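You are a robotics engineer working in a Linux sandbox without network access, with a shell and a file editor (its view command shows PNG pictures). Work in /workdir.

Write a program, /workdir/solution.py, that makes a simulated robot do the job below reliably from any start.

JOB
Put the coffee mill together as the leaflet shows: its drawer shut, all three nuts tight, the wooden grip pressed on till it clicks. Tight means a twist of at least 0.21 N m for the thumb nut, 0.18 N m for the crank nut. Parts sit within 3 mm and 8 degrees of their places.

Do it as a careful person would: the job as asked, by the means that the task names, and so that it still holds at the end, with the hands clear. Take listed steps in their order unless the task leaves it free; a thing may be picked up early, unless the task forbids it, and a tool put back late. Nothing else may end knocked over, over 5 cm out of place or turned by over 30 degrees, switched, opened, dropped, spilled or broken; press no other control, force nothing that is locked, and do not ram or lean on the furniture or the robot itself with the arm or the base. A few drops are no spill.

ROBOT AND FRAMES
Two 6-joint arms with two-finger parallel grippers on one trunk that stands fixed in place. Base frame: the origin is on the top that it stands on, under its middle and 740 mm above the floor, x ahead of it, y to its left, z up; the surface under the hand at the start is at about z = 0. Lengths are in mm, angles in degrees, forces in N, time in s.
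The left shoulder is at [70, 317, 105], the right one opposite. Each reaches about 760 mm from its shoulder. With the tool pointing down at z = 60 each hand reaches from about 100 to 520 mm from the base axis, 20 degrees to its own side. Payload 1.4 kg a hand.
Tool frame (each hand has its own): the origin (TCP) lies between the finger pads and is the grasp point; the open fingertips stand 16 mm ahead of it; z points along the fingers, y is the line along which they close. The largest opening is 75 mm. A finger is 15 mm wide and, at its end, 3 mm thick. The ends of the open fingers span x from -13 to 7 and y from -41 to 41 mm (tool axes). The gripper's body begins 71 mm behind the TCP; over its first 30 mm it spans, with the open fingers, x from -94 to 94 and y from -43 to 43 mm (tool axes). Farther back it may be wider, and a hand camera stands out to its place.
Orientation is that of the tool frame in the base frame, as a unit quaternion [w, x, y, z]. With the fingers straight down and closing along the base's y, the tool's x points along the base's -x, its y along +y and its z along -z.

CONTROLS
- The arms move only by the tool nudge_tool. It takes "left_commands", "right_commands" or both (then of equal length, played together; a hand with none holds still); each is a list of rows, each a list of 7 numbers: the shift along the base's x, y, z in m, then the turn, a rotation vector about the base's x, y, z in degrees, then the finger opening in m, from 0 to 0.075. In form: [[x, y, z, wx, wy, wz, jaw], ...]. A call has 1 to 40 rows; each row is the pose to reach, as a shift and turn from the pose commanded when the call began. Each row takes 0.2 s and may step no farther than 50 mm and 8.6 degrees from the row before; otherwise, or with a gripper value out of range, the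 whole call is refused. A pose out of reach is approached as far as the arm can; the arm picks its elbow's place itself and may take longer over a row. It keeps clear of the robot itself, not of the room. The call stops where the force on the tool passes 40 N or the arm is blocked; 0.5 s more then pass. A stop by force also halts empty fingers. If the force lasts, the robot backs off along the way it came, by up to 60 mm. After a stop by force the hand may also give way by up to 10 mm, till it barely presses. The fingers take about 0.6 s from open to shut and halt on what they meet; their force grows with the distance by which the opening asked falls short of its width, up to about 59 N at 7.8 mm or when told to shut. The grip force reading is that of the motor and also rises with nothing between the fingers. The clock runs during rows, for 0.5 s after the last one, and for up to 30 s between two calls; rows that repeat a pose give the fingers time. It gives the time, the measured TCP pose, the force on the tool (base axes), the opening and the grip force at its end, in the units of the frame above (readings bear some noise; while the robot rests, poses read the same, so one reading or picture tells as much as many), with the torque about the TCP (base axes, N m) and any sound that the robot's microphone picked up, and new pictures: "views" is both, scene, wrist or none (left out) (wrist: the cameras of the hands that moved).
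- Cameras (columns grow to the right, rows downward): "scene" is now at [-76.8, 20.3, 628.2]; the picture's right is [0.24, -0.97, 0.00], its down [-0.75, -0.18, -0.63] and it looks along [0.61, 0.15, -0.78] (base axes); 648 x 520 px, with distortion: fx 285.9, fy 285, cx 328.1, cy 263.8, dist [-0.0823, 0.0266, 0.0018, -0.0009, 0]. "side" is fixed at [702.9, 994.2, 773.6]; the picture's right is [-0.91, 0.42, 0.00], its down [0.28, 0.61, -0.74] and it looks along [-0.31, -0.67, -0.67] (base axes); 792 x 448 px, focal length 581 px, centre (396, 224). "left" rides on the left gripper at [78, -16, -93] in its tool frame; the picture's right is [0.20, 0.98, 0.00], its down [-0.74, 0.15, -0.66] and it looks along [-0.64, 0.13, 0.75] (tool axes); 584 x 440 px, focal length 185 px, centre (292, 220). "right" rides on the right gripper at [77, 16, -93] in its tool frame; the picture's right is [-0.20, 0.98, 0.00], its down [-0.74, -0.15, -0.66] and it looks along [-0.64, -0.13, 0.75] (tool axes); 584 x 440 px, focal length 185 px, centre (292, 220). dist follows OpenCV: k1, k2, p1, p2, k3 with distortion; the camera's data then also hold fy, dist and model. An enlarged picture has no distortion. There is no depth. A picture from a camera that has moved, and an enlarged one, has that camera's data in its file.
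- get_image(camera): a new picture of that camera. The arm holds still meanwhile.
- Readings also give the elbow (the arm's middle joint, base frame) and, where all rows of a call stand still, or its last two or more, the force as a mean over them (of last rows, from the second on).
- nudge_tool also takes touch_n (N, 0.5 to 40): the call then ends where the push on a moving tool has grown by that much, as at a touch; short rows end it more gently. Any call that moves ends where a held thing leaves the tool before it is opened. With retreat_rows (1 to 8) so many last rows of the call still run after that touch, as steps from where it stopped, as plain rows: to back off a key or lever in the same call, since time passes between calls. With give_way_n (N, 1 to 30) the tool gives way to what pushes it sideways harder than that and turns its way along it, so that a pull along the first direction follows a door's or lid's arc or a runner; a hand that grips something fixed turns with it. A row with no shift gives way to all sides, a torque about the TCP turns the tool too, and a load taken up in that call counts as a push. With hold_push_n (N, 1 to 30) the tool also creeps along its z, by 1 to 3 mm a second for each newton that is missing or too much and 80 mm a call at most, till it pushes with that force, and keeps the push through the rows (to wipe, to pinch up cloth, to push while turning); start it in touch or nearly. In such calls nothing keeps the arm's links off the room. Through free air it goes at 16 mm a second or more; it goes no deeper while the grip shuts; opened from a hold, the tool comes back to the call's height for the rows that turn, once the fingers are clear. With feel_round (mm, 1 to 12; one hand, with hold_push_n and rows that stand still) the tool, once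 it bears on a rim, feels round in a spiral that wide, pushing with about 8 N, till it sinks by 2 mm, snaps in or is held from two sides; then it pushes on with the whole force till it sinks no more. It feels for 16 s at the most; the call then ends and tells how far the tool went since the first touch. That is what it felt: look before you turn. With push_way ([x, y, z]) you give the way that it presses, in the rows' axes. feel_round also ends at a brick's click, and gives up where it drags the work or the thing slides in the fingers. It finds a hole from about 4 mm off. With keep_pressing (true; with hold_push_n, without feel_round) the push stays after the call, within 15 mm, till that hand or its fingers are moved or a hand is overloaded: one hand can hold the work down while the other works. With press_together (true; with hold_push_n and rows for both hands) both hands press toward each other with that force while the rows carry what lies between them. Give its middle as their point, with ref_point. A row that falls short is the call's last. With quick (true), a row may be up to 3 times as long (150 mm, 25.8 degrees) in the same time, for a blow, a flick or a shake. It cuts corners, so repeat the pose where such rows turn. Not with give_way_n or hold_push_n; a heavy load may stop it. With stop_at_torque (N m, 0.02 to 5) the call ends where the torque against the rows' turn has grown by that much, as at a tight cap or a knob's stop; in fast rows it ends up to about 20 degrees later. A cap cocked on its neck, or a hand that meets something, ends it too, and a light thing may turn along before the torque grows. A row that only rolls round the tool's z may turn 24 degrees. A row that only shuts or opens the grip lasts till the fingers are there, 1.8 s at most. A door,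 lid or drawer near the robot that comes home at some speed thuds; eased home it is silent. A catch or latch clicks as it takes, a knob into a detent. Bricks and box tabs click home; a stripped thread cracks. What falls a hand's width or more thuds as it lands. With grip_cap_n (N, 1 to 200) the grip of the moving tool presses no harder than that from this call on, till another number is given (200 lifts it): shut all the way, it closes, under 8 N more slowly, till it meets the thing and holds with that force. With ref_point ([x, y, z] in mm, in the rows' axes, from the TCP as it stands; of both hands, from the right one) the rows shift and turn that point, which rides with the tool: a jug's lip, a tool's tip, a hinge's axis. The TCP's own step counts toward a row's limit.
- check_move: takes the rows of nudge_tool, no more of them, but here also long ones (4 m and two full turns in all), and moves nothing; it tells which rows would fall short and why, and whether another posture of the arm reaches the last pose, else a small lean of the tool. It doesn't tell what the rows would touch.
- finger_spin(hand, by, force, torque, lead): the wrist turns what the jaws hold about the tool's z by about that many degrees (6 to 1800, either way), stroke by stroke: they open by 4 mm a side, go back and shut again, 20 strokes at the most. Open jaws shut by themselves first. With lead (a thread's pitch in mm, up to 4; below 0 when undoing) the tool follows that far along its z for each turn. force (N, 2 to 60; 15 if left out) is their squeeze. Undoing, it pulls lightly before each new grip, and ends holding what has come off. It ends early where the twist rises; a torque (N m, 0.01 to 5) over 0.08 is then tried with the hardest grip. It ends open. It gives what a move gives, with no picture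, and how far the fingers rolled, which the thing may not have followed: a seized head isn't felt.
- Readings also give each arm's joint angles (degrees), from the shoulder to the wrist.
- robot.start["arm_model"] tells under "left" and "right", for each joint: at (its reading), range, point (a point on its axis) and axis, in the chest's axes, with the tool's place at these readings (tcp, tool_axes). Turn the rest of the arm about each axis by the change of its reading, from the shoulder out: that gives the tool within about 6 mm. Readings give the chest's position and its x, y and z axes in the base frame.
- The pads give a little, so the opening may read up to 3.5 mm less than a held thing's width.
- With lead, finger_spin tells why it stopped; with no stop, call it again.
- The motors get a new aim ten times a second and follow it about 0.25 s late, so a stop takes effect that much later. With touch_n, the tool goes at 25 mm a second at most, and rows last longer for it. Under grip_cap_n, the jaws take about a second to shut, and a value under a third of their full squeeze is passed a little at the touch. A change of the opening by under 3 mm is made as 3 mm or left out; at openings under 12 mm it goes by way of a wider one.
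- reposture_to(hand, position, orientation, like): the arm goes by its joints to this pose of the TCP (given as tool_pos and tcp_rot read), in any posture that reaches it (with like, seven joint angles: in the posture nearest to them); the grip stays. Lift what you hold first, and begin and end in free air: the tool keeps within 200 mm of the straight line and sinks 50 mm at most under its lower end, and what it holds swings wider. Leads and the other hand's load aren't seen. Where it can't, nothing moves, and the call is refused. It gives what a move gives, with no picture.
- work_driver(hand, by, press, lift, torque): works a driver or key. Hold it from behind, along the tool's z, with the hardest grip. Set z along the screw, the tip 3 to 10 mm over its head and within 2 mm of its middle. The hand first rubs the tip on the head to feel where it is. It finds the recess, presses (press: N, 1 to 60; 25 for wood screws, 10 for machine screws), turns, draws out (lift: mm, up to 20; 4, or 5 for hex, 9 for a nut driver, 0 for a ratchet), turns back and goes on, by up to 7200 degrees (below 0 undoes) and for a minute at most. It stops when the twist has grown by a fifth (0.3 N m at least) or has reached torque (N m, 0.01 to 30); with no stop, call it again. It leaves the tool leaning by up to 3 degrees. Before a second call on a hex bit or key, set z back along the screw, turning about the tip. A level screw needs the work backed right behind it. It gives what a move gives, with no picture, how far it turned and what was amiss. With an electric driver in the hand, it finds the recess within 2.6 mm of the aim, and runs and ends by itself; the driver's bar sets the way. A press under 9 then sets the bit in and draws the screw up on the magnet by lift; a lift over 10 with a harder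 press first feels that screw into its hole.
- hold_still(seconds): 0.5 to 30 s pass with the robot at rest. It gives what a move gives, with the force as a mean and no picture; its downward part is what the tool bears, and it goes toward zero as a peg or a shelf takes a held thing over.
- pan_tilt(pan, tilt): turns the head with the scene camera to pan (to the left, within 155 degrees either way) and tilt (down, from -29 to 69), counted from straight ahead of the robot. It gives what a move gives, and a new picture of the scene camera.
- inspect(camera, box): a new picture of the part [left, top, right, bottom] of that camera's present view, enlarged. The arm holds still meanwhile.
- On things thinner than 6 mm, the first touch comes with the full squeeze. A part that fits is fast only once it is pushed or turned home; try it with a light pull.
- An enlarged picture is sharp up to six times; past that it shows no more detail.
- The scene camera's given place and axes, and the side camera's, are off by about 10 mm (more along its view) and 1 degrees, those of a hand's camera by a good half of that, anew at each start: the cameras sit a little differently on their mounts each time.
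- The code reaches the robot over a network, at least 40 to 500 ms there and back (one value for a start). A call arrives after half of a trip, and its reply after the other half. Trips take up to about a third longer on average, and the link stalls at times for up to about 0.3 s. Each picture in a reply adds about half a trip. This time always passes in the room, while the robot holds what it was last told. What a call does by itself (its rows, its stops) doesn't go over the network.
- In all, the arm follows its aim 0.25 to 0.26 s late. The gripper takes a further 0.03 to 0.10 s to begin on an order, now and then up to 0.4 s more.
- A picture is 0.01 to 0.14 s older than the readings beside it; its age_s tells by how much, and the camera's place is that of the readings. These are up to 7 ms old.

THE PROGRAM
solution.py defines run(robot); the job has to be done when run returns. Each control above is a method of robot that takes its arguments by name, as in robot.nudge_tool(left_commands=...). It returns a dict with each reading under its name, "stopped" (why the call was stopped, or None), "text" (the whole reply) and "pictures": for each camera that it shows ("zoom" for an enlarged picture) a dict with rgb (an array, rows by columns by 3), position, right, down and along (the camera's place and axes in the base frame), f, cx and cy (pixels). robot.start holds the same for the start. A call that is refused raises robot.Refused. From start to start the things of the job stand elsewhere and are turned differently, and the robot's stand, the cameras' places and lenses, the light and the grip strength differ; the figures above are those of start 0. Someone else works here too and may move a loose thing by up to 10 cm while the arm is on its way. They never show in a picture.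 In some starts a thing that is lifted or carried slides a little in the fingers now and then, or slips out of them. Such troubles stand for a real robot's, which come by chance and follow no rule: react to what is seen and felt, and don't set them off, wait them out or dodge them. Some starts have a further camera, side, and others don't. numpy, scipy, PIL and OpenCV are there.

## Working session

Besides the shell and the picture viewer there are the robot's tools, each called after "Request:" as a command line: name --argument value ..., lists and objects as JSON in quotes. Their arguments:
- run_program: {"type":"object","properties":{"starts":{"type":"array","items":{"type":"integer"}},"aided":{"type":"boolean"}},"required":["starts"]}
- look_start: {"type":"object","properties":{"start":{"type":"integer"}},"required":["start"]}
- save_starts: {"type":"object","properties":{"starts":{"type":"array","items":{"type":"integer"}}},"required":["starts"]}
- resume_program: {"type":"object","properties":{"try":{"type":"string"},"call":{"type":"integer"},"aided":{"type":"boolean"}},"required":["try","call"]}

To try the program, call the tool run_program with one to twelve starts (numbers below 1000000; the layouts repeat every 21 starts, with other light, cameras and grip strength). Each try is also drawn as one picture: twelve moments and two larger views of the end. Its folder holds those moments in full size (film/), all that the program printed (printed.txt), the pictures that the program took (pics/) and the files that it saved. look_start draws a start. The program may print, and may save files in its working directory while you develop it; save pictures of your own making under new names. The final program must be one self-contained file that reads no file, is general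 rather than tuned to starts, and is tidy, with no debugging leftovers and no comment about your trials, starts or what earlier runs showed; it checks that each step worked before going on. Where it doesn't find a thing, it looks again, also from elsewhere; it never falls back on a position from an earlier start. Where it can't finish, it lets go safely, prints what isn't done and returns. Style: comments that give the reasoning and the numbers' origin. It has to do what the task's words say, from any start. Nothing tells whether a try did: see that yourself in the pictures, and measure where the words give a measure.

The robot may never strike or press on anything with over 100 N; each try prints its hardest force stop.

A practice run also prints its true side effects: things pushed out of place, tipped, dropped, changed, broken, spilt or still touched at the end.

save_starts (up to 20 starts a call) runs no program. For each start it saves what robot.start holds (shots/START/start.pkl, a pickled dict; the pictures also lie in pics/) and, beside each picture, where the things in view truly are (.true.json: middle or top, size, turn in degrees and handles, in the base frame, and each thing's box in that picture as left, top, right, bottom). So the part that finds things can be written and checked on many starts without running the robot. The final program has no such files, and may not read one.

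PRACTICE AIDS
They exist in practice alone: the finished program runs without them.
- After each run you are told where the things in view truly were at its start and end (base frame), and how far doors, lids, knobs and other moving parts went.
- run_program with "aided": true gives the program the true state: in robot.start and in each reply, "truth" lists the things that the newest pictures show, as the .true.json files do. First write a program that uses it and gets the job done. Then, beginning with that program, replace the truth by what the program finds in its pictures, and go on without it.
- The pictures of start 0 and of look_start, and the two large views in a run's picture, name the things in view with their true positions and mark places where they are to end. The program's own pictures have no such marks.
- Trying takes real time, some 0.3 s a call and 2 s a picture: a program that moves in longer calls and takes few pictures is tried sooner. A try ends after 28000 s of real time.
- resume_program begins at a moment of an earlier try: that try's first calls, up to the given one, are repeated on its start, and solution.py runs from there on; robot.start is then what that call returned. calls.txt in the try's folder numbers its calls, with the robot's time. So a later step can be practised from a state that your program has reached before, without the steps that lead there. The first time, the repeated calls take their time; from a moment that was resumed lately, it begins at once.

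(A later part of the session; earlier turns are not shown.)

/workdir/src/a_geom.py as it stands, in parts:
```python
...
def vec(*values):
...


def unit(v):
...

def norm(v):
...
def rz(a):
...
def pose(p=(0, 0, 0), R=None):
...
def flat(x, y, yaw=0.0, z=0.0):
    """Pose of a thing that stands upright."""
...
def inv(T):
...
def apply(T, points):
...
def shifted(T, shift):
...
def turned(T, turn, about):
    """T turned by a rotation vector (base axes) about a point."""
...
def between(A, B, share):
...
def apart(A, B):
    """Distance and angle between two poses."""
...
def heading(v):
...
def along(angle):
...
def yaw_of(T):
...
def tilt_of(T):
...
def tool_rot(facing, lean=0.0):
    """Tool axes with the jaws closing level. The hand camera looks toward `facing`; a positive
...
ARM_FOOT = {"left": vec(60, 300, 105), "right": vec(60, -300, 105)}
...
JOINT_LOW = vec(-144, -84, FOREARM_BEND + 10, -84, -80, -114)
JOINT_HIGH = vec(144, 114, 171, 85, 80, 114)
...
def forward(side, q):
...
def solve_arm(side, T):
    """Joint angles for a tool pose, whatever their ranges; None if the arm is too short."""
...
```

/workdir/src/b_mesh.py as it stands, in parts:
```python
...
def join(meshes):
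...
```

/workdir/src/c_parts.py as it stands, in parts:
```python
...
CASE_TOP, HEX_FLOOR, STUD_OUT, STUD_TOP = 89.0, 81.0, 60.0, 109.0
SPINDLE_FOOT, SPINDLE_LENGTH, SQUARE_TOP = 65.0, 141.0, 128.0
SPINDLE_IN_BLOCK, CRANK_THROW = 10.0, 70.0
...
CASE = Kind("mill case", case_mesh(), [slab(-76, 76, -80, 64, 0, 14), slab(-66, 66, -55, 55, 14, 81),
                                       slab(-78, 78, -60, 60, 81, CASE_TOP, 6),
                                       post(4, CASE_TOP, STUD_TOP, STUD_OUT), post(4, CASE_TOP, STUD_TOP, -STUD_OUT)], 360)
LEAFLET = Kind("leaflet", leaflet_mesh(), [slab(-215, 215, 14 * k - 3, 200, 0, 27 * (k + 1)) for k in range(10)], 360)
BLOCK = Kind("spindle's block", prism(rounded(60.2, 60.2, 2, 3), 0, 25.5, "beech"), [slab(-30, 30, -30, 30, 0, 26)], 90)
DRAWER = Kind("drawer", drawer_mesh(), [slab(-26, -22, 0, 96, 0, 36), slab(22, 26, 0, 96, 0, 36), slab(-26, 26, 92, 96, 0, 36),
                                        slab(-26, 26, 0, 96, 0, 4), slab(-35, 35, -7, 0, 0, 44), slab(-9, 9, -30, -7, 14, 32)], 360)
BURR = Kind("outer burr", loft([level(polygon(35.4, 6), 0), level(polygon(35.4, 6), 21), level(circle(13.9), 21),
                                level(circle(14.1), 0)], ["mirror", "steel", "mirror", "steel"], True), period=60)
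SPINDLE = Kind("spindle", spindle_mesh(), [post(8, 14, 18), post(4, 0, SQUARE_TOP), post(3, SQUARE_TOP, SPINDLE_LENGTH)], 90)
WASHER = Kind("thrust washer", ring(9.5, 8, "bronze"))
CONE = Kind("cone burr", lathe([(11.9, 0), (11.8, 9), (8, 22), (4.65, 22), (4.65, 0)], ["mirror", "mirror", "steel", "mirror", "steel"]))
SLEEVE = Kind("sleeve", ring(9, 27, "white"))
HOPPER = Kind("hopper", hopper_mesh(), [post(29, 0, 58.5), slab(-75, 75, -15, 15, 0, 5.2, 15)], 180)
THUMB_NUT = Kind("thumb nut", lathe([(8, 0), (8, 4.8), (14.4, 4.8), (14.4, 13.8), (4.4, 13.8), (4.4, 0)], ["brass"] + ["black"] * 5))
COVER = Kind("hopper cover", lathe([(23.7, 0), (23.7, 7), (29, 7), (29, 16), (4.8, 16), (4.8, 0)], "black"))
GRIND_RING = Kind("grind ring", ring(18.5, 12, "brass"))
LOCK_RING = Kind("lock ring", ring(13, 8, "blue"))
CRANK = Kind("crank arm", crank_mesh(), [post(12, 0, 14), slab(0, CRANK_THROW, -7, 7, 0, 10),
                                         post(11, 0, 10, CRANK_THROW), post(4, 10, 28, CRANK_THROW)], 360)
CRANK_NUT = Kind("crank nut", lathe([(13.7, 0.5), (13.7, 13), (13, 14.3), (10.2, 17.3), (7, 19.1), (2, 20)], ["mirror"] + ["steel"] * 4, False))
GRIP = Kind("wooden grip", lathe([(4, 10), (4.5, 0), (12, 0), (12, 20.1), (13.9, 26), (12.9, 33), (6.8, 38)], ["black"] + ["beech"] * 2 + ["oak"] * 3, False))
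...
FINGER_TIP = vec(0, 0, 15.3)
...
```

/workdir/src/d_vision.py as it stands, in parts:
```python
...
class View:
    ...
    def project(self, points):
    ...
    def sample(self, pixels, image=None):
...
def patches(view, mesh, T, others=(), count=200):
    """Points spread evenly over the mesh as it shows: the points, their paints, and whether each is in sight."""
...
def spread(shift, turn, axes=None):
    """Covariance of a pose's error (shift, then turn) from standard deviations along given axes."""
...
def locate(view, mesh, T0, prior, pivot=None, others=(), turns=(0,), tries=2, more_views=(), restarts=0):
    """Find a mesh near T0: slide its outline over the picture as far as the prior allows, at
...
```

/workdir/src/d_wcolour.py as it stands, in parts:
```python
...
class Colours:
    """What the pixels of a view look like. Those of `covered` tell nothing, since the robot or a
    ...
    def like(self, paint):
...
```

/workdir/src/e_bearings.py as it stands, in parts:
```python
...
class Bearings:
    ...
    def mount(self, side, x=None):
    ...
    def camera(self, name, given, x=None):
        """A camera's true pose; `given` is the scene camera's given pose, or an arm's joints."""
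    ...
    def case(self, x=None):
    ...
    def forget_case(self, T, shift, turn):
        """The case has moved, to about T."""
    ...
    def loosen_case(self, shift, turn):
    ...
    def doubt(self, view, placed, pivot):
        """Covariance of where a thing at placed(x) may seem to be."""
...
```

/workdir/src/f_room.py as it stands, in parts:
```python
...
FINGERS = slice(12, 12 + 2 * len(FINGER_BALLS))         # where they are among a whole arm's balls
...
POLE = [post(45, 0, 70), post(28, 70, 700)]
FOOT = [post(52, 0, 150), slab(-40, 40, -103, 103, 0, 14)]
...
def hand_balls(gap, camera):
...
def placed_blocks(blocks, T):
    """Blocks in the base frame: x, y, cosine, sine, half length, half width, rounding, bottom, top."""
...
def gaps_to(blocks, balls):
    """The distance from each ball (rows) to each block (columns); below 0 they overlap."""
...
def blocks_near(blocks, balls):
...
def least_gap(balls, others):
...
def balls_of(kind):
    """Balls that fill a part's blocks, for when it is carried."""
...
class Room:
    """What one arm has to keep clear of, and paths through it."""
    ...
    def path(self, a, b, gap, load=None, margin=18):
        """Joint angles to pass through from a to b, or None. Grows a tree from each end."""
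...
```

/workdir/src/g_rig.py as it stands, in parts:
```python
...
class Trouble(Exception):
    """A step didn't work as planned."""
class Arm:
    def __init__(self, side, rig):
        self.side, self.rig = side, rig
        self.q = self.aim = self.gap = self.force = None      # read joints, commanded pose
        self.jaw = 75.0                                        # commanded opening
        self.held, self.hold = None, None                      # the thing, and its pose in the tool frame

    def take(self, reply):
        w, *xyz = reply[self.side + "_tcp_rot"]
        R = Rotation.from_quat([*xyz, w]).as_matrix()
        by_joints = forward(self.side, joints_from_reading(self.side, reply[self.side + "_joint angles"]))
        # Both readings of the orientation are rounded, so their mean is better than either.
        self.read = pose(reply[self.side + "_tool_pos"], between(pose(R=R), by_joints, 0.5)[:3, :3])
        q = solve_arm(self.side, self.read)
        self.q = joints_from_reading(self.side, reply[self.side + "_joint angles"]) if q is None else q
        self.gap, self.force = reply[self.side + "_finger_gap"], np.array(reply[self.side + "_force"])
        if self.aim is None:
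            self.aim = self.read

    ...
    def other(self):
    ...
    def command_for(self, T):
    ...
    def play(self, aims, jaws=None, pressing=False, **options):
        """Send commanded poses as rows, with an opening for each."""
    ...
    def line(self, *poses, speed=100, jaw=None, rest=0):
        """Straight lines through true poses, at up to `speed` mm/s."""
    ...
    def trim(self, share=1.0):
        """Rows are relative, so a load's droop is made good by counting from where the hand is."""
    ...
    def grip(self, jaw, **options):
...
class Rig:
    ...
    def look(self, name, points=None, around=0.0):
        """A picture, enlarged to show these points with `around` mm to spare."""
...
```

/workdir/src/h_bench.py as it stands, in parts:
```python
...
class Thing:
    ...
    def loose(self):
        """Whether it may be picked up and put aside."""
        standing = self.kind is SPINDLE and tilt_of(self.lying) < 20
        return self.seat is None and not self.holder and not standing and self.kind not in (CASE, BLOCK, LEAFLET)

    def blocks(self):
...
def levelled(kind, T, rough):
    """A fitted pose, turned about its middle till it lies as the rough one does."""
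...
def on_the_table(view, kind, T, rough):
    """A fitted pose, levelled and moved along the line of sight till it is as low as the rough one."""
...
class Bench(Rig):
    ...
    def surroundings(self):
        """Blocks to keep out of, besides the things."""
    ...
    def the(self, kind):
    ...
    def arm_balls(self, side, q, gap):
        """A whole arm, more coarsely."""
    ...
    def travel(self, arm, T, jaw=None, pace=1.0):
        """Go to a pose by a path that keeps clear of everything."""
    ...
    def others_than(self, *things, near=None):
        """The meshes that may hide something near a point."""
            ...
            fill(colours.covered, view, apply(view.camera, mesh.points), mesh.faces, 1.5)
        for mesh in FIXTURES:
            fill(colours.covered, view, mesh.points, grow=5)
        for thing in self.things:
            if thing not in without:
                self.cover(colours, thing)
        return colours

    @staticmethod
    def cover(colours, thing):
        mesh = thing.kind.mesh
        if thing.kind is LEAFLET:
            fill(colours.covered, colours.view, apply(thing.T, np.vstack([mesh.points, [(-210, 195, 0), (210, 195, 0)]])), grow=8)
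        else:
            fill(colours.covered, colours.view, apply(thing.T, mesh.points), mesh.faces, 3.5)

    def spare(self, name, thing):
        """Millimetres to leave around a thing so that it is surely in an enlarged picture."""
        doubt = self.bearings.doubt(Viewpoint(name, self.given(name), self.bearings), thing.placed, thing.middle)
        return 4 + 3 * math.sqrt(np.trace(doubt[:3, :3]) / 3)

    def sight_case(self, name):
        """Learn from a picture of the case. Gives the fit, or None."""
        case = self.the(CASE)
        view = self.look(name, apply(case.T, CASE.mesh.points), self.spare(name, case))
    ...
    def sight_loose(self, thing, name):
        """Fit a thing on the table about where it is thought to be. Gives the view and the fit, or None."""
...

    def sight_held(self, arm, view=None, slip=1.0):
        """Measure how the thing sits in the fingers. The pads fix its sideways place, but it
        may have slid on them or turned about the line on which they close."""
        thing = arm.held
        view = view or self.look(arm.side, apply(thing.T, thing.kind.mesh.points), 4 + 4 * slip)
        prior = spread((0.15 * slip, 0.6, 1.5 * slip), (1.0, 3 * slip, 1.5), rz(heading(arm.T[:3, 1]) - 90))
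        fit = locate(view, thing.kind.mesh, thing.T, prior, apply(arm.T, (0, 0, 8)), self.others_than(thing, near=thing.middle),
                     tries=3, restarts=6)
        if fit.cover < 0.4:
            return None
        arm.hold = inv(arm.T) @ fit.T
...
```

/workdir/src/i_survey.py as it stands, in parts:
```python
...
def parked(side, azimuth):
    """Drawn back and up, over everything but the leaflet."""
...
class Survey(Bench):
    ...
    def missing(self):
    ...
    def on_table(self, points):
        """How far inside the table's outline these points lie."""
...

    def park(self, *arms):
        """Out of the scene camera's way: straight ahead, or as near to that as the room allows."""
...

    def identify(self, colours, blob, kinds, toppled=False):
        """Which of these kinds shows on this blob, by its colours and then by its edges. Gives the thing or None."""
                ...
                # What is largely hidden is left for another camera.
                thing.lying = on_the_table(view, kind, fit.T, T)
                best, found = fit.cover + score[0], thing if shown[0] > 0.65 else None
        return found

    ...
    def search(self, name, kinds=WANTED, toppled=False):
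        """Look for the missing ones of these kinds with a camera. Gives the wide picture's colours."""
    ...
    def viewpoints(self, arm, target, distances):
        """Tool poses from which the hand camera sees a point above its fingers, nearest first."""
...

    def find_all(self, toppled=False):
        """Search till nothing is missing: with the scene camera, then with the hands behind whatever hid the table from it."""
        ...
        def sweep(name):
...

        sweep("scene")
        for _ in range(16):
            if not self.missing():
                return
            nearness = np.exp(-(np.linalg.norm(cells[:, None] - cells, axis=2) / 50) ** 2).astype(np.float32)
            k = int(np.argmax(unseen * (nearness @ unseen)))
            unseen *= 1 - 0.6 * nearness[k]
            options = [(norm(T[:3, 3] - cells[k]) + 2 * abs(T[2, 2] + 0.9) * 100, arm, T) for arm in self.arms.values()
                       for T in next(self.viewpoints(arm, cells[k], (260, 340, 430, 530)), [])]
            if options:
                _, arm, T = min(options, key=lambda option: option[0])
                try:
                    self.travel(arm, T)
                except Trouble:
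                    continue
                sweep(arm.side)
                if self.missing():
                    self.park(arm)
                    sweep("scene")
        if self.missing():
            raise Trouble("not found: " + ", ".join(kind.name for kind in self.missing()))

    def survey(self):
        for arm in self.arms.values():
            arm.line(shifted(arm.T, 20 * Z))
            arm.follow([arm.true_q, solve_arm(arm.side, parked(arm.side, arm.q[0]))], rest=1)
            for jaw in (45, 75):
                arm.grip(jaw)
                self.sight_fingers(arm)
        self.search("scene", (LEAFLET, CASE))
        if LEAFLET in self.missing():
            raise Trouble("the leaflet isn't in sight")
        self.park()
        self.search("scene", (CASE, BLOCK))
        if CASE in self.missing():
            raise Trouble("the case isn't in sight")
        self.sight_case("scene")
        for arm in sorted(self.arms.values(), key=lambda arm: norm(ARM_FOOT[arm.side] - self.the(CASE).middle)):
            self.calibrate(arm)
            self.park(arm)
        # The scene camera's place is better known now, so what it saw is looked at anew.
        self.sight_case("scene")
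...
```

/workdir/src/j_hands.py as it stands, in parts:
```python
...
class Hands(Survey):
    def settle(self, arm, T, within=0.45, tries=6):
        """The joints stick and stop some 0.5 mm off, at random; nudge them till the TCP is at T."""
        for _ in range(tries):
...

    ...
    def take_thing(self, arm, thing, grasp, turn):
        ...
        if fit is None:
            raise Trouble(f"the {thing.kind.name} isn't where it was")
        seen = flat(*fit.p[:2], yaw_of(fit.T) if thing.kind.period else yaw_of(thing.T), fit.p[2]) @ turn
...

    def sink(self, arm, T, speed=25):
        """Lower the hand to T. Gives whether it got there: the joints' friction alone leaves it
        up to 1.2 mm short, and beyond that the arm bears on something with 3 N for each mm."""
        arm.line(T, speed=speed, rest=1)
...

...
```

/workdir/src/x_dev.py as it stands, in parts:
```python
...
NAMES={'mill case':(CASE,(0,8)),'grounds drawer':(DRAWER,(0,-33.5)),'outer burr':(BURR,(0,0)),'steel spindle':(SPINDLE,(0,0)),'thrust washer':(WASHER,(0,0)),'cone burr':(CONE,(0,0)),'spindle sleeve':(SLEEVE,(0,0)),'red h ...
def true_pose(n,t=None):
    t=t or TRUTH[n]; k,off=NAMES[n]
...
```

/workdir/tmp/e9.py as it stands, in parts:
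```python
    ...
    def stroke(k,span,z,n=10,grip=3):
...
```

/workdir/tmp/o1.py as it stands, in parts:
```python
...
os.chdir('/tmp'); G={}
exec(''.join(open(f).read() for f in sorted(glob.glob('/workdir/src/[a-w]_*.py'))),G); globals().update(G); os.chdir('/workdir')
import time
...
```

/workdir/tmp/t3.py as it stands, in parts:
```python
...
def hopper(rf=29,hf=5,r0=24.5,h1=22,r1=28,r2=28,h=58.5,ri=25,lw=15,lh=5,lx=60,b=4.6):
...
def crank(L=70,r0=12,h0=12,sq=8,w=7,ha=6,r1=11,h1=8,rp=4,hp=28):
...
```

```bash
cd /workdir; cat > tmp/t.py <<'E'
from tmp.ed import *
cut('i_survey','    def park(self','    def identify','''    def park(self, *arms, avoid=None):
        """Out of the scene camera's way, and clear of the balls to avoid: straight ahead, or as near to that as may be."""
        for arm in arms or self.arms.values():
            room, outward = self.room(arm), np.sign(ARM_FOOT[arm.side][1])

            def clearance(T):
                if avoid is None:
                    return min(room.at(T, 75), 35)
                return min(room.at(T, 75), 35, least_gap(self.arm_balls(arm.side, solve_arm(arm.side, T), 75), avoid) - 25)

            T = max((parked(arm.side, outward * azimuth) for azimuth in (5, 18, 32, -10, 48, 65, 85, 105)), key=clearance)
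            if apart(T, arm.T)[0] > 15:
                self.travel(arm, T)

''')
sub('i_survey','''                thing.lying = on_the_table(view, kind, fit.T, T)
''','''                self.lay(thing, view, fit)
''')
sub('i_survey','''    def identify(self''','''    @staticmethod
    def lay(thing, view, fit):
        """Take a thing's place from a fit. A camera's aim is good to 0.15 degrees on the head and
        0.6 on a hand, which tells the more the flatter it looks across the table."""
        thing.lying = on_the_table(view, thing.kind, fit.T, thing.lying)
        sight = thing.middle - view.camera[:3, 3]
        thing.doubt = 2 + math.radians(0.15 if view.name == "scene" else 0.6) * (sight @ sight) / abs(sight[2])

    def identify(self''')
sub('i_survey','''    def find_all(self''','''    def go_and_see(self, target, distances):
        """Bring a hand camera to where it sees a point, steeply and from near by. Gives that arm, or None."""
        options = [(norm(T[:3, 3] - target) + 200 * abs(T[2, 2] + 0.9), arm, T) for arm in self.arms.values()
                   if not arm.held for T in next(self.viewpoints(arm, target, distances), [])]
        for _, arm, T in sorted(options, key=lambda option: option[0])[:3]:
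            try:
                self.travel(arm, T)
                return arm
            except Trouble:
                continue
        return None

    def find_all(self''')
cut('i_survey','        for _ in range(16):\n            if not self.missing():','    def survey(self','''        for _ in range(16):
            if not self.missing():
                break
            nearness = np.exp(-(np.linalg.norm(cells[:, None] - cells, axis=2) / 50) ** 2).astype(np.float32)
            k = int(np.argmax(unseen * (nearness @ unseen)))
            unseen *= 1 - 0.6 * nearness[k]
            arm = self.go_and_see(cells[k], (260, 340, 430, 530))
            if arm:
                sweep(arm.side)
                if self.missing():
                    self.park(arm)
                    sweep("scene")
        if self.missing():
            raise Trouble("not found: " + ", ".join(kind.name for kind in self.missing()))
        # What was only glimpsed from afar gets a closer look.
        for thing in self.things:
            if thing.doubt > 9 and thing.seat is None and thing.kind is not CASE:
                arm = self.go_and_see(thing.middle, (220, 280, 340))
                seen = arm and self.sight_loose(thing, arm.side)
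                if seen:
                    self.lay(thing, *seen)
                thing.doubt = min(thing.doubt, 9)

    def forget(self, thing):
        """The spindle is found by its block, so the two are forgotten together."""
        pair = (BLOCK, SPINDLE) if thing.kind in (BLOCK, SPINDLE) and self.the(SPINDLE).in_block else ()
        self.things = [other for other in self.things if other is not thing and other.kind not in pair]

    def find_case(self, name):
        """Sight the case, which may have been nudged or even moved."""
        for shift, turn in ((0.3, 0.2), (4, 3), (35, 10)):
            before = self.bearings.P.copy()
            self.bearings.loosen_case(shift, turn)
            if self.sight_case(name):
                return True
            self.bearings.P = before
        return False

    def check_things(self):
        """Someone else works here too: see that no bare table shows where a thing was, and find what has gone."""
        view = self.look("scene")
        bare = Colours(view, self.table_tints["scene"]).like("table")
        for thing in [thing for thing in self.things if thing.loose or thing.kind in (CASE, BLOCK)]:
            points, paints, shown = patches(view, thing.kind.mesh, thing.T, self.others_than(thing, near=thing.middle), 80)
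            at = view.project(apply(thing.T, points[shown & (paints != "mirror")]))
            at = at[view.sample(at, view.blind) == 0]
            if len(at) < 12 or view.sample(at, bare).mean() < (0.1 if thing.kind is CASE else 0.25 if thing.kind.radius > 25 else 0.5):
                continue
            if thing.kind is CASE:
                self.find_case("scene")
                continue
            seen = thing.loose and self.sight_loose(thing, "scene")
            if seen:
                self.lay(thing, *seen)
            else:
                self.forget(thing)
        if self.missing():
            self.search("scene", toppled=True)
        if self.missing():
            self.park()
            self.find_all(toppled=True)

''')
sub('h_bench','''        standing = self.kind is SPINDLE and tilt_of(self.lying) < 20
        return self.seat is None and not self.holder and not standing and self.kind not in (CASE, BLOCK, LEAFLET)
''','''        return self.seat is None and not self.holder and not self.in_block and self.kind not in (CASE, BLOCK, LEAFLET)

    @property
    def in_block(self):
        return self.kind is SPINDLE and self.seat is None and not self.holder and tilt_of(self.lying) < 20
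''')
sub('h_bench','''    def sight_held(self''','''    def sight_seated(self, thing, name, shift, turn):
        """Fit a part that is on the mill, allowing it so much play. Gives the fit, or None."""
        kind = thing.kind
        view = self.look(name, apply(thing.T, kind.mesh.points), 8 + 2.5 * np.max(shift))
        pivot = thing.T[:3, 3]
        prior = self.bearings.doubt(view, thing.placed, pivot) + spread(shift, turn, self.bearings.case())
        fit = locate(view, kind.mesh, thing.T, prior, pivot, self.others_than(thing, near=thing.middle), tries=4, restarts=6)
        return fit if fit.cover > 0.4 and fit.count > 40 and fit.strain < 5 else None

    def sight_held(self''')
sub('g_rig','''        self.held, self.hold = None, None                      # the thing, and its pose in the tool frame
''','''        self.held = self.hold = self.grasp = None              # the thing, its pose in the tool frame, how it was taken
''')
sub('g_rig','''        self.gap, self.force = reply[self.side + "_finger_gap"], np.array(reply[self.side + "_force"])
''','''        self.gap, self.twist = reply[self.side + "_finger_gap"], reply[self.side + "_torque"][2]
''')
sub('g_rig','''self.q = self.aim = self.gap = self.force = None      # read joints, commanded pose''','''self.q = self.read = self.aim = None                   # read joints and pose, commanded pose
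        self.gap = self.twist = None                           # read opening, and torque about the vertical''')
E
./py tmp/t.py
cat > src/j_grasps.py <<'E'


# --------------------------------------------------------------------------------------
# How each part can be gripped, and how it goes on.
# --------------------------------------------------------------------------------------

class Grasp:
    """The tool's pose in a part's frame, the width between the pads, and how much it is disliked."""

    def __init__(self, width, tool, cost=0.0, opening=None):
        self.width, self.tool, self.cost = width, tool, cost
        self.opening = min(75.0, width + 16) if opening is None else opening


def pinch(width, low, depth, lean, facing=0.0, point=(0, 0), cost=0.0):
    """The fingertips go down to `low`; the pads bear on `depth` mm above that, over `point`."""
    R = tool_rot(facing, lean)
    # The pad's middle line runs 19 degrees off the tool's z, and the tip is 11 mm wide.
    beyond = min(depth / 2 * math.tan(math.radians(lean - 19)), 10)
    tip = vec(*point, low + 5.5 * abs(math.sin(math.radians(lean)))) + beyond * along(facing)
    return Grasp(width, pose(tip - R @ FINGER_TIP, R), cost + 2 * (lean < 0) + max(lean - 45, 0) / 10)


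def pinch_at(width, point, lean, facing=0.0, cost=0.0):
    """A point is taken in the middle of the pads, 7 mm from their tips."""
    R = tool_rot(facing, lean)
    return Grasp(width, pose(point - R @ (-2, 0, FINGER_TIP[2] - 7), R), cost)


def clear_of(kind, grasps):
    """The grasps in which nothing but the pads touches the part."""
    blocks = placed_blocks(kind.blocks, np.eye(4))

    def clear(grasp, gap):
        balls = hand_balls(gap, vec(78, 0, -93))
        return gaps_to(blocks, np.c_[apply(grasp.tool, balls[:, :3]), balls[:, 3]]).min() > 0.3

    return [grasp for grasp in grasps if clear(grasp, grasp.width + 2) and clear(grasp, grasp.opening)]


# Above the spindle the arm needs a lean of 35 or more. Past 48 the camera meets the table,
# unless the fingertips stay higher. Much lean also reaches farthest.
LEANS = (-25, 0, 15, 28, 35, 41, 47)
ROUND = range(0, 360, 15)
GRASPS = {kind: [pinch(*numbers, lean) for lean in LEANS] for kind, numbers in (
    (WASHER, (19, 1.5, 6)), (CONE, (24, 1.5, 4)), (SLEEVE, (18, 8, 14)), (THUMB_NUT, (28.8, 5, 8)), (COVER, (58, 8.5, 7)),
    (GRIND_RING, (37, 2, 9)), (LOCK_RING, (26, 1.5, 6)), (CRANK_NUT, (27.4, 4, 10)), (BURR, (35.4, 10, 10)))}
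GRASPS[COVER].append(pinch(58, 10, 4, 50, cost=2))
GRASPS[BURR].append(pinch(35.4, 13, 6, 51, cost=2))
GRASPS[SPINDLE] = [pinch(6, low, 25, lean, cost=abs(lean - 25) / 10) for low in (52, 72) for lean in (-10, 10, 25, 40, 55, 70)]
GRASPS[HOPPER] = clear_of(HOPPER, [pinch(57, low, depth, lean, facing, cost=cost) for facing in range(0, 180, 15) for low, depth, leans, cost in (
    (25, 20, (15, 35, 45, 54), 0), (35, 20, (0, 45, 59), 1), (46, 9, (64,), 3)) for lean in leans])
GRASPS[CRANK] = clear_of(CRANK, [pinch(14, 1.5, 8, lean, facing, (32, 0)) for facing in (0, 180) for lean in LEANS]
                         + [pinch(23.8, 2.5, 10, lean, facing, cost=3) for facing in ROUND for lean in (0, 35, 46)]
                         + [pinch(8, 13, 12, lean, facing, (CRANK_THROW, 0), 9) for facing in ROUND for lean in (20, 50)])
# The grip lies on its side, so the lean on the mill is that on the table and 85 more.
GRASPS[GRIP] = ([pinch_at(24, (0, 0, 10), lean) for lean in (55, 65, 75, 85, 100, 115, 130)]
                + [pinch_at(24, (0, 0, 10), -lean, 180) for lean in (50, 65, 80, 95, 115)])
# The drawer goes in held across its box or by its front; for reach alone it may be taken farther back.
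DRAWER_PUTS = clear_of(DRAWER, [pinch(52, 18, 15, lean, facing, (0, y), y / 10) for lean in (-20, 0, 20, 35, 45, 52)
                                for facing in (90, 270) for y in (14, 24, 34, 46)]
                       + [pinch(7, 36.5, 6, lean, facing, (0, -3.5), 2) for lean in (-15, 0, 15, 30, 45, 57) for facing in (0, 180)])
GRASPS[DRAWER] = DRAWER_PUTS + clear_of(DRAWER, [pinch(52, 24, 10, lean, facing, (0, y), 7) for lean in (45, 55) for facing in (90, 270) for y in (60, 82)])
# It is shut by the knob: pinched, or else pushed with the side of the shut fingers.
DRAWER_SHUTS = (clear_of(DRAWER, [pinch(17.8, 18, 8, lean, facing, (0, -24)) for lean in (-25, -12, 0, 15, 40, 52) for facing in (90, 270)])
                + [Grasp(0, pinch(0, 17, 10, lean, facing, (0, -33.5)).tool, 6, 0) for lean in (-15, 0, 20, 35, 48) for facing in (0, 180)])
# The case can't be lifted. It is slid, pinched between the burr's recess and the top's edge.
CASE_GRASPS = ([pinch(41.2, 82.5, 6, lean, facing, (0, y)) for lean in (0, 15, 30, 42) for facing in (0, 180) for y in (-39.2, 39.2)]
               + [pinch(60, 82.5, 6, lean, facing, (x, 0), 4) for lean in (0, 15, 30) for facing in (90, 270) for x in (-48, 48)])
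# In the crank's frame: holding its pin, turning it by the grip, and squeezing the grip on against its underside.
PIN_GRASPS = [pinch_at(8, (CRANK_THROW, 0, 23), lean, facing) for lean in (50, 70, 90) for facing in ROUND]
KNOB_GRASPS = [pinch_at(27, (CRANK_THROW, 0, 34), lean, facing) for lean in (50, 70, 90) for facing in ROUND]
SQUEEZES = [Grasp(48, pose((CRANK_THROW, 0, 26), tool_rot(facing, 90) @ rz(roll)) @ pose((3, 0, -3)), opening=75) for facing in ROUND for roll in (-90, 90)]
# Holes by which a thing out of reach can be raked in: their middles and radii.
HOOKS = {kind: [((0, 0, kind.height), 4.8)] for kind in (WASHER, THUMB_NUT, COVER, GRIND_RING, LOCK_RING)}
HOOKS.update({BURR: [((0, 0, BURR.height), 13.9)], CRANK: [((0, 0, 13.6), 4)], HOPPER: [((x, 0, 5.2), 4.9) for x in (-STUD_OUT, STUD_OUT)]})


def likes(kind, T=None):
    """The turns about its own axis that leave a part as it was; none count while it lies on its side."""
    lying = T is not None and 45 < tilt_of(T) < 135
    return [pose(R=rz(turn)) for turn in ([0] if lying else range(0, 360, kind.period or 15))]


def backed_off(T, distance):
    """The pose from which the tool comes in: between straight above and straight behind."""
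    return shifted(T, distance * unit(2 * Z - T[:3, 2]))


class Fitting:
    """How a part goes on; all heights are those of its bottom. It ends at `seat`, may catch at the
    `gates` unless it is within `capture` mm, and is let go at `release`. Where its turn matters,
    a miss is also answered with the `twists`."""

    def __init__(self, seat, gates, capture, release=None, twists=(0,), hover=None):
        self.seat, self.gates, self.capture, self.twists = seat, gates, capture, twists
        self.release = seat if release is None else release
        self.hover = gates[0] + 12 if hover is None else hover


SPINDLE_TOP, SQUARE_END = SPINDLE_FOOT + SPINDLE_LENGTH, SPINDLE_FOOT + SQUARE_TOP
DRAWER_SEAT = pose((0, -54.9, 14))
# The first three rings slide the last of their way, since the hand can't follow them down the spindle.
FITTINGS = {BURR: Fitting(HEX_FLOOR, [CASE_TOP], 1.3, twists=(0, 0, 3, -3)),
            SPINDLE: Fitting(SPINDLE_FOOT, [HEX_FLOOR], 1.3, hover=114),
            WASHER: Fitting(85, [SPINDLE_TOP, SQUARE_END], 3, 140),
            CONE: Fitting(93, [SPINDLE_TOP, SQUARE_END], 3, 140),
            SLEEVE: Fitting(115, [SPINDLE_TOP, SQUARE_END], 3, 135),
            HOPPER: Fitting(CASE_TOP, [STUD_TOP], 1.6, twists=(0, 0, 1.5, -1.5), hover=SPINDLE_TOP + 8),
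            THUMB_NUT: Fitting(94.6, [STUD_TOP], 1.5, 102.3),
            COVER: Fitting(142, [SPINDLE_TOP, SQUARE_END, 147.3], 2.5),
            GRIND_RING: Fitting(158, [SPINDLE_TOP, SQUARE_END], 3, 159.5),
            LOCK_RING: Fitting(170, [SPINDLE_TOP, SQUARE_END], 3, 171.5),
            CRANK: Fitting(178, [SPINDLE_TOP, SQUARE_END], 1.2, twists=(0, 0, 14, -14, 30, -30)),
            CRANK_NUT: Fitting(191.4, [SPINDLE_TOP], 1.5, 198),
            GRIP: Fitting(188, [206], 1.4, 194)}


def seat_of(kind, crank=0.0, stud=0.0):
    """A part's place in the case's frame, when the crank points that way."""
    if kind is DRAWER:
        return DRAWER_SEAT
    T = flat(stud, 0, crank if kind in (CRANK, GRIP) else 0, FITTINGS[kind].seat)
    return T @ pose((CRANK_THROW, 0, 0)) if kind is GRIP else T


def mill_blocks(C, before, crank=0.0):
    """The case at C with the parts that go on before this one. The thumb nuts hide beside the hopper."""
    kinds = itertools.takewhile(lambda kind: kind is not before, [DRAWER, *FITTINGS])
    return [placed_blocks(CASE.blocks, C)] + [placed_blocks(kind.blocks, C @ seat_of(kind, crank)) for kind in kinds if kind is not THUMB_NUT]
E
cat > src/k_plan.py <<'E'


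# --------------------------------------------------------------------------------------
# Planning: which arm, which grasp, from which side; and what has to make way first.
# --------------------------------------------------------------------------------------

class Way:
    """One way to do something. `goal` is the pose of the thing to which the grasp applies;
    `balls` is the room that the arm needs, and `blockers` are the loose things in it."""

    def __init__(self, side, grasp, goal, score, balls, blockers):
        self.side, self.grasp, self.goal = side, grasp, goal
        self.score, self.balls, self.blockers = score, balls, blockers
        self.extra = None


def ranked(ways):
    return sorted(filter(None, ways), key=lambda way: -way.score)


def best(ways):
    return next(iter(ranked(ways)), None)


class Judge:
    """Rates runs of tool poses. Fixed things rule a run out; loose ones only cost, since they can be moved.
    `mill` stands for the case and its parts, when the question is about another place or stage."""

    def __init__(self, bench, skip=(), mill=None):
        things = [thing for thing in bench.things if thing not in skip and not thing.holder]
        fixed = [thing.blocks() for thing in things if not thing.loose and (mill is None or thing.seat is None and thing.kind is not CASE)]
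        self.rooms = {side: Room(side, bench.bearings.mount(side)[:3, 3], fixed + (mill or []), None, bench.surroundings()) for side in SIDES}
        loose = [(thing, block) for thing in things if thing.loose for block in thing.blocks()]
        self.owners, self.blocks = [thing for thing, _ in loose], np.reshape([block for _, block in loose], (-1, 9))

    def in_the_way(self, balls):
        """The loose things within 5 mm of these balls, and the clearance of the rest."""
        near = np.nonzero(blocks_near(self.blocks, balls))[0]
        gaps = gaps_to(self.blocks[near], balls).min(0)
        return list(dict.fromkeys(self.owners[k] for k in near[gaps < 5])), gaps[gaps >= 5].min(initial=99)

    def rate(self, side, grasp, goal, poses, gap=None, load=None):
        """The way through these poses, or None. A load counts at the first of them."""
        joints = []
        for T in poses:
            q = solve_arm(side, T)
            if q is None or (q < JOINT_LOW + 1).any() or (q > JOINT_HIGH - 1).any():
                return None
            joints.append(q)
        room, swept, clear = self.rooms[side], [], 12.0
        for q in joints:
            swept.append(room.balls(q, grasp.opening if gap is None else gap, None if swept else load))
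            gaps = room.gaps(q, swept[-1])
            # The fingers have to come close; only the rest of the arm earns by its clearance.
            clear = min(clear, gaps[:FINGERS.start].min(), gaps[FINGERS.stop:].min())
            if clear < 2 or gaps[FINGERS].min() < -0.5:
                return None
        swept, joints = np.vstack(swept), np.array(joints)
        blockers, rest = self.in_the_way(swept)
        spare = min((joints - JOINT_LOW).min(), (JOINT_HIGH - joints).min(), 20)
        score = min(clear, rest) + 0.4 * spare - 0.03 * np.abs(joints[0, 4:]).sum() - grasp.cost - 20 * len(blockers)
        return Way(side, grasp, goal, score, swept, blockers)

    def picks(self, kind, T, side, grasp):
        """The ways to take a thing at T with this arm and grasp, best first."""
        if norm(T[:2, 3] - ARM_FOOT[side][:2]) > 860:
            return []
        ways = []
        for turn in likes(kind, T):
            tool = T @ turn @ grasp.tool
            poses = [tool, backed_off(tool, 40)] + [shifted(tool, 40 * Z)] * (kind is SPINDLE)
            ways.append(self.rate(side, grasp, T @ turn, poses))
        return ranked(ways)


def longest_arc(ways):
    """The longest unbroken run among ways that go once round, 10 degrees apart; 120 degrees are enough."""
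    runs = [list(itertools.takewhile(bool, (ways + ways)[k:k + 13])) for k in range(len(ways))]
    return max(runs, key=lambda run: (len(run), sum(way.score for way in run)))


class Planner(Survey):
    def fitting_ways(self, kind, C, seats=None, crank=0.0):
        """For each arm and grasp, the best way to put a part on."""
        fitting, judge = FITTINGS[kind], Judge(self, mill=mill_blocks(C, kind, crank))
        seats = seats or [seat_of(kind, crank) @ turn for turn in likes(kind)]
        heights = [fitting.hover - fitting.seat, fitting.gates[-1] - fitting.seat, fitting.release - fitting.seat]
        return ranked(best(judge.rate(side, grasp, seat, [shifted(C @ seat @ grasp.tool, h * Z) for h in heights], grasp.width + 10) for seat in seats)
                      for side in SIDES for grasp in GRASPS[kind])

    def facings(self, kind, C, side, grasp, judge, stud=0.0):
        """The ways to hold a nut, from all sides in the order in which it is turned."""
        fitting = FITTINGS[kind]
        seats = [seat_of(kind, stud=stud) @ flat(0, 0, -turn) for turn in range(0, 360, 10)]
        return [judge.rate(side, grasp, seat, [shifted(C @ seat @ grasp.tool, h * Z) for h in (0, fitting.release - fitting.seat + 4)], grasp.width + 10)
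                for seat in seats]

    def stroke_way(self, kind, C, judge, arc):
        """The way to put a nut on in the middle of an arc and to turn it through that; `extra` is its span."""
        if len(arc) < 6:
            return None
        middle, fitting = arc[len(arc) // 2], FITTINGS[kind]
        way = judge.rate(middle.side, middle.grasp, middle.goal, [shifted(C @ middle.goal @ middle.grasp.tool, (fitting.hover - fitting.seat) * Z)])
        if way:
            way.extra = 20 * min(len(arc) // 2, len(arc) - 1 - len(arc) // 2)
            way.score = np.mean([each.score for each in arc]) + way.extra / 6
            way.balls = np.vstack([way.balls] + [each.balls for each in arc[::2]])
            way.blockers = judge.in_the_way(way.balls)[0]
        return way

    def thumb_nut_ways(self, C, stud):
        judge = Judge(self, mill=mill_blocks(C, THUMB_NUT))
        return ranked(self.stroke_way(THUMB_NUT, C, judge, longest_arc(self.facings(THUMB_NUT, C, side, grasp, judge, stud)))
                      for side in SIDES for grasp in GRASPS[THUMB_NUT])

    def crank_grasp_ways(self, C, crank, grasps, before):
        """Ways to come at the crank's pin or grip along the fingers."""
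        judge, P = Judge(self, mill=mill_blocks(C, before, crank)), C @ seat_of(CRANK, crank)
        return ranked(judge.rate(side, grasp, P, [P @ grasp.tool, P @ grasp.tool @ pose((0, 0, -40))], max(grasp.opening, 34))
                      for side in SIDES for grasp in grasps)

    def crank_nut_ways(self, C, crank):
        """The spindle would turn along, so the other hand has to hold the crank's pin: that is each way's `helper`."""
        judge, helpers, ways = Judge(self, mill=mill_blocks(C, CRANK_NUT, crank)), self.crank_grasp_ways(C, crank, PIN_GRASPS, CRANK_NUT), []
        for side, grasp in itertools.product(SIDES, GRASPS[CRANK_NUT][3:]):
            around, found = self.facings(CRANK_NUT, C, side, grasp, judge), []
            for helper in [helper for helper in helpers if helper.side != side][:12:2] if any(around) else ():
                arc = longest_arc([way if way and least_gap(way.balls[::3], helper.balls[::2]) > 22 else None for way in around])
                way = self.stroke_way(CRANK_NUT, C, judge, arc)
                if way:
                    way.helper, way.score = helper, way.score + helper.score / 2
                    found.append(way)
            ways.append(best(found))
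        return ranked(ways)

    def grip_ways(self, C, crank):
        """The ways to put the grip on its pin; none unless it can be squeezed home there as well."""
        return self.crank_grasp_ways(C, crank, SQUEEZES, None) and self.fitting_ways(GRIP, C, crank=crank)

    def drawer_ways(self, C):
        """The drawer is set on the plinth and pushed in till `extra` mm are left and the fingers near the case."""
        judge, ways = Judge(self, [self.the(DRAWER)], mill_blocks(C, DRAWER)), []
        for side, grasp in itertools.product(SIDES, DRAWER_PUTS):
            load = balls_of(DRAWER)
            load[:, :3] = apply(inv(grasp.tool), load[:, :3])
            for left in (34, 48, 60, 72):
                start, end = (C @ DRAWER_SEAT @ pose((0, -out, 0)) @ grasp.tool for out in (104, left))
                way = judge.rate(side, grasp, DRAWER_SEAT, [shifted(start, 4 * Z), shifted(start, 30 * Z), end, backed_off(end, 35)], grasp.width + 10, load)
                if way:
                    way.extra, way.score = left, way.score - left / 12
                    ways.append(way)
                    break
        return ranked(ways)

    def shutting_ways(self, C, left):
        judge = Judge(self, [self.the(DRAWER)], mill_blocks(C, DRAWER))
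        ends = [C @ DRAWER_SEAT @ pose((0, -out, 0)) for out in (left + 6, 0)]
        return ranked(judge.rate(side, grasp, DRAWER_SEAT, [T for end in ends for T in (end @ grasp.tool, backed_off(end @ grasp.tool, 35))])
                      for side in SIDES for grasp in DRAWER_SHUTS)

    def suits_drawer(self, C):
        return bool(self.shutting_ways(C, 72) and self.drawer_ways(C))

    def suits_mill(self, C, span=70):
        """Whether every later step could be done with the case at C, and the nuts turned by `span` degrees a stroke."""
        spindle = self.the(SPINDLE)
        judge = Judge(self, [spindle])
        cranks = sorted(range(0, 360, 45), key=lambda crank: apply(C @ seat_of(GRIP, crank), (0, 0, 0))[0])
        return (all(any(way.extra >= span for way in self.thumb_nut_ways(C, stud)) for stud in (-STUD_OUT, STUD_OUT))
                and any(judge.picks(SPINDLE, spindle.T, way.side, way.grasp) for way in self.fitting_ways(SPINDLE, C))
                and all(self.fitting_ways(kind, C) for kind in (BURR, WASHER, HOPPER, LOCK_RING))
                and any(way.extra >= span for crank in cranks for way in self.crank_nut_ways(C, crank))
                and any(self.grip_ways(C, crank) for crank in cranks))

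    def case_move(self, suits):
        """The least troublesome slide of the case to a place that suits, or None."""
        C, judge = self.bearings.case(), Judge(self, mill=[])
        # Its outline with the drawer's knob, as balls that stand 12 mm out for the slide's wandering.
        rim = np.array([(x, y, 22) for x in np.linspace(-68, 68, 8) for y in np.linspace(-75, 54, 8) if abs(x) > 60 or not -70 < y < 50])
        fixed = np.vstack([judge.rooms["left"].solids, judge.rooms["left"].own_foot, *self.surroundings()])
        options = []
        for dx, dy, turn in itertools.product(range(-210, 211, 35), range(-210, 211, 35), range(-100, 101, 25)):
            goal = flat(C[0, 3] + dx, C[1, 3] + dy, yaw_of(C) + turn)
            near, far = sorted(norm(goal[:2, 3] - foot[:2]) for foot in ARM_FOOT.values())
            if 230 < near < 440 and far < 740 and (dx or dy or turn):
                steps = [between(C, goal, share) for share in np.linspace(0, 1, 2 + int(math.hypot(dx, dy) / 30 + abs(turn) / 15))]
                balls = np.c_[np.vstack([apply(T, rim) for T in steps[1:]]), np.full(len(rim) * (len(steps) - 1), 22.0)]
                if gaps_to(fixed, balls).min() > 0 and self.on_table(balls[:, :3]).min() > 30:
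                    cost = math.hypot(dx, dy) / 12 + abs(turn) / 8 + abs(near - 340) / 8 + 8 * len(judge.in_the_way(balls)[0])
                    options.append((cost, steps, balls))
        refused = []
        for _, steps, balls in sorted(options, key=lambda option: option[0]):
            goal = steps[-1]
            if any(distance < 40 and angle < 20 for distance, angle in (apart(goal, T) for T in refused)):
                continue
            way = best(judge.rate(side, grasp, goal, [T @ grasp.tool for T in steps] + [shifted(T @ grasp.tool, 35 * Z) for T in (C, goal)])
                       for side in SIDES for grasp in CASE_GRASPS)
            if way and suits(goal):
                way.balls = np.vstack([way.balls, balls])
                way.blockers = judge.in_the_way(way.balls)[0]
                return way
            refused += [goal] * bool(way)
            if len(refused) > 30:
                break
        return None

    def spots(self, thing, keep_out, sides):
        """Free places on the table, the handiest for these arms first."""
        radius = thing.kind.radius if tilt_of(thing.kind.stances[0]) < 20 else thing.kind.height / 2 + 4
        cells = np.array([(x, y, 10, radius) for x in range(-60, 700, 25) for y in range(-800, 801, 25)], float)
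        cells = cells[self.on_table(cells) > radius + 35]
        blocks = [other.blocks() for other in self.things if other is not thing and not other.holder]
        blocks += [placed_blocks(POLE, np.eye(4)), *self.surroundings()] + [placed_blocks(FOOT, flat(*foot[:2])) for foot in ARM_FOOT.values()]
        free = gaps_to(np.vstack(blocks), cells).min(1)
        if keep_out is not None:
            low = keep_out[keep_out[:, 2] - keep_out[:, 3] < thing.kind.height + 15]
            gaps = np.linalg.norm(cells[:, None, :2] - low[:, :2], axis=2) - low[:, 3]
            free = np.minimum(free, gaps.min(1, initial=999) - radius + 8)
        reaches = np.array([np.linalg.norm(cells[:, :2] - ARM_FOOT[side][:2], axis=1) for side in sides])
        cost = (np.maximum(np.abs(reaches - 370) - 70, 0).sum(0) + 0.15 * np.linalg.norm(cells[:, :2] - thing.middle[:2], axis=1) - 2 * np.minimum(free, 60)
                + 2 * np.maximum(170 - np.linalg.norm(cells[:, :2] - self.the(CASE).middle[:2], axis=1), 0))
        taken = []
        for k in np.argsort(cost):
            if free[k] > 20 and reaches.max(0)[k] < 660 and all(norm(cells[k, :2] - before) > 45 for before in taken):
                taken.append(cells[k, :2])
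                yield cells[k, :2]

    def put_aside_way(self, thing, holds, wanted=(), keep_out=None):
        """How to put a thing down so that one of the wanted ways can take it from there. `holds` are the
        ways in which it can be picked up now. Gives the hold and the put, or None."""
        kind, judge, found = thing.kind, Judge(self, [thing]), []
        stance = kind.stances[0]
        stance = pose(-apply(stance, kind.middle) * (1, 1, 0)) @ stance
        for sides in dict.fromkeys(frozenset([hold.side] + [way.side for way in wanted[:1]]) for hold in holds):
            feasible = 0
            for spot in itertools.islice(self.spots(thing, keep_out, sides), 30):
                onward, count = {}, len(found)
                for hold, yaw in itertools.product([hold for hold in holds if hold.side in sides], ROUND):
                    T = flat(*spot, yaw) @ stance
                    put = judge.rate(hold.side, hold.grasp, T, [T @ hold.grasp.tool, backed_off(T @ hold.grasp.tool, 40)])
                    if put and not put.blockers:
                        key = yaw % (kind.period or 1) if tilt_of(stance) < 20 else yaw
                        if key not in onward:
                            onward[key] = max((pick.score + way.score for way in wanted for pick in judge.picks(kind, T, way.side, way.grasp)[:1]
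                                               if not pick.blockers), default=None if wanted else 0)
                        if onward[key] is not None:
                            found.append((hold.score + put.score + onward[key] - feasible, hold, put))
                feasible += len(found) > count
                if feasible == 4:
                    break
        return max(found, key=lambda option: option[0])[1:] if found else None

    def rake_way(self, thing):
        """With the hand rolled over, the camera no longer limits the lean and the arm reaches some 40 mm
        farther. A corner of the shut fingers then drops into a hole and draws the thing in by `extra`."""
        judge, ways = Judge(self, [thing]), []
        corners = np.array([(x, y, FINGER_TIP[2]) for x in (-5.5, 5.4) for y in (-2.9, 2.9)])
        for side, (hole, radius), roll, lean in itertools.product(SIDES, HOOKS.get(thing.kind, ()), (-65, 65, -80, 80), range(40, 66, 3)):
            hole = apply(thing.T, hole)
            outward = unit((hole - ARM_FOOT[side]) * (1, 1, 0))
            R = tool_rot(heading(outward), lean) @ rz(roll)
            corner = min(corners @ R.T, key=lambda point: point[2])
            tool = pose(hole + max(9 - radius, -radius / 3) * outward - 0.4 * radius * Z - corner, R)
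            lane = np.array([(*(thing.middle - share * outward)[:2], 10, thing.kind.radius) for share in (15, 30)])
            way = judge.rate(side, Grasp(0, inv(thing.T) @ tool, lean / 2, 0), thing.T, [tool, backed_off(tool, 30), shifted(tool, -35 * outward)])
            if way:
                way.extra, way.balls = -35 * outward, np.vstack([way.balls, lane])
                way.blockers = judge.in_the_way(way.balls)[0]
                ways.append(way)
        return best(ways)

    def swing_way(self, crank, turn, grasps, before):
        """The hold that takes the crank farthest through a turn; `extra` is the tool's poses on the way."""
        C, ways = self.bearings.case(), []
        marks = np.linspace(0, turn, math.ceil(abs(turn) / 12) + 1)[1:]
        judges = [Judge(self, mill=mill_blocks(C, before, crank + mark)) for mark in marks]
        for start, share in itertools.product(self.crank_grasp_ways(C, crank, grasps, before)[:40], (0, 0.7)):
            way = Way(start.side, start.grasp, start.goal, start.score, start.balls, [])
            way.extra = []
            for mark, judge in zip(marks, judges):
                # The pin turns between the pads, so the hand needn't turn all the way with the crank.
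                P = C @ seat_of(CRANK, crank + mark)
                tool = turned(P @ start.grasp.tool, (share - 1) * mark * Z, apply(P, (CRANK_THROW, 0, 0)))
                step = judge.rate(start.side, start.grasp, P, [tool, tool @ pose((0, 0, -30))], 40)
                if not step or step.blockers:
                    break
                way.extra.append(tool)
                way.score, way.balls, way.turn = way.score + 10, np.vstack([way.balls, step.balls]), mark
            ways += [way] * bool(way.extra)
        return best(ways)
E
git -C /workdir status >/dev/null 2>&1; mv src/j_hands.py tmp/old_hands.py
cat > src/l_hands.py <<'E'


# --------------------------------------------------------------------------------------
# Taking, moving and putting down.
# --------------------------------------------------------------------------------------

class Hands(Planner):
    def begin(self, way):
        """Give the way's arm, with the other one out of its way."""
        arm = self.arms[way.side]
        self.park(arm.other, avoid=way.balls)
        return arm

    def settle(self, arm, T, within=0.45, tries=6):
        """The joints stick and stop some 0.5 mm off, at random; nudge them till the TCP is at T."""
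        for _ in range(tries):
            if norm((T[:3, 3] - arm.T[:3, 3]) * (1, 1, 0.5)) < within:
                return
            arm.trim(0.7)
            arm.play([arm.command_for(T)] * 2)

    def sink(self, arm, T, speed=25):
        """Lower the hand to T. Gives whether it got there: the joints' friction alone leaves it
        up to 1.2 mm short, and beyond that the arm bears on something with 3 N for each mm."""
        arm.line(T, speed=speed, rest=1)
        if 1.0 < arm.T[2, 3] - T[2, 3] < 2.0:
            arm.line(shifted(T, -1.5 * Z), speed=speed, rest=1)
        return arm.T[2, 3] - T[2, 3] < 1.0

    def come_in(self, arm, T, via):
        """The last of the way to a grasp, after the hand's droop has been made good."""
        arm.trim()
        arm.line(via, T, speed=60, rest=1)
        if norm(arm.T[:3, 3] - T[:3, 3]) > 4:
            arm.line(via, speed=60)
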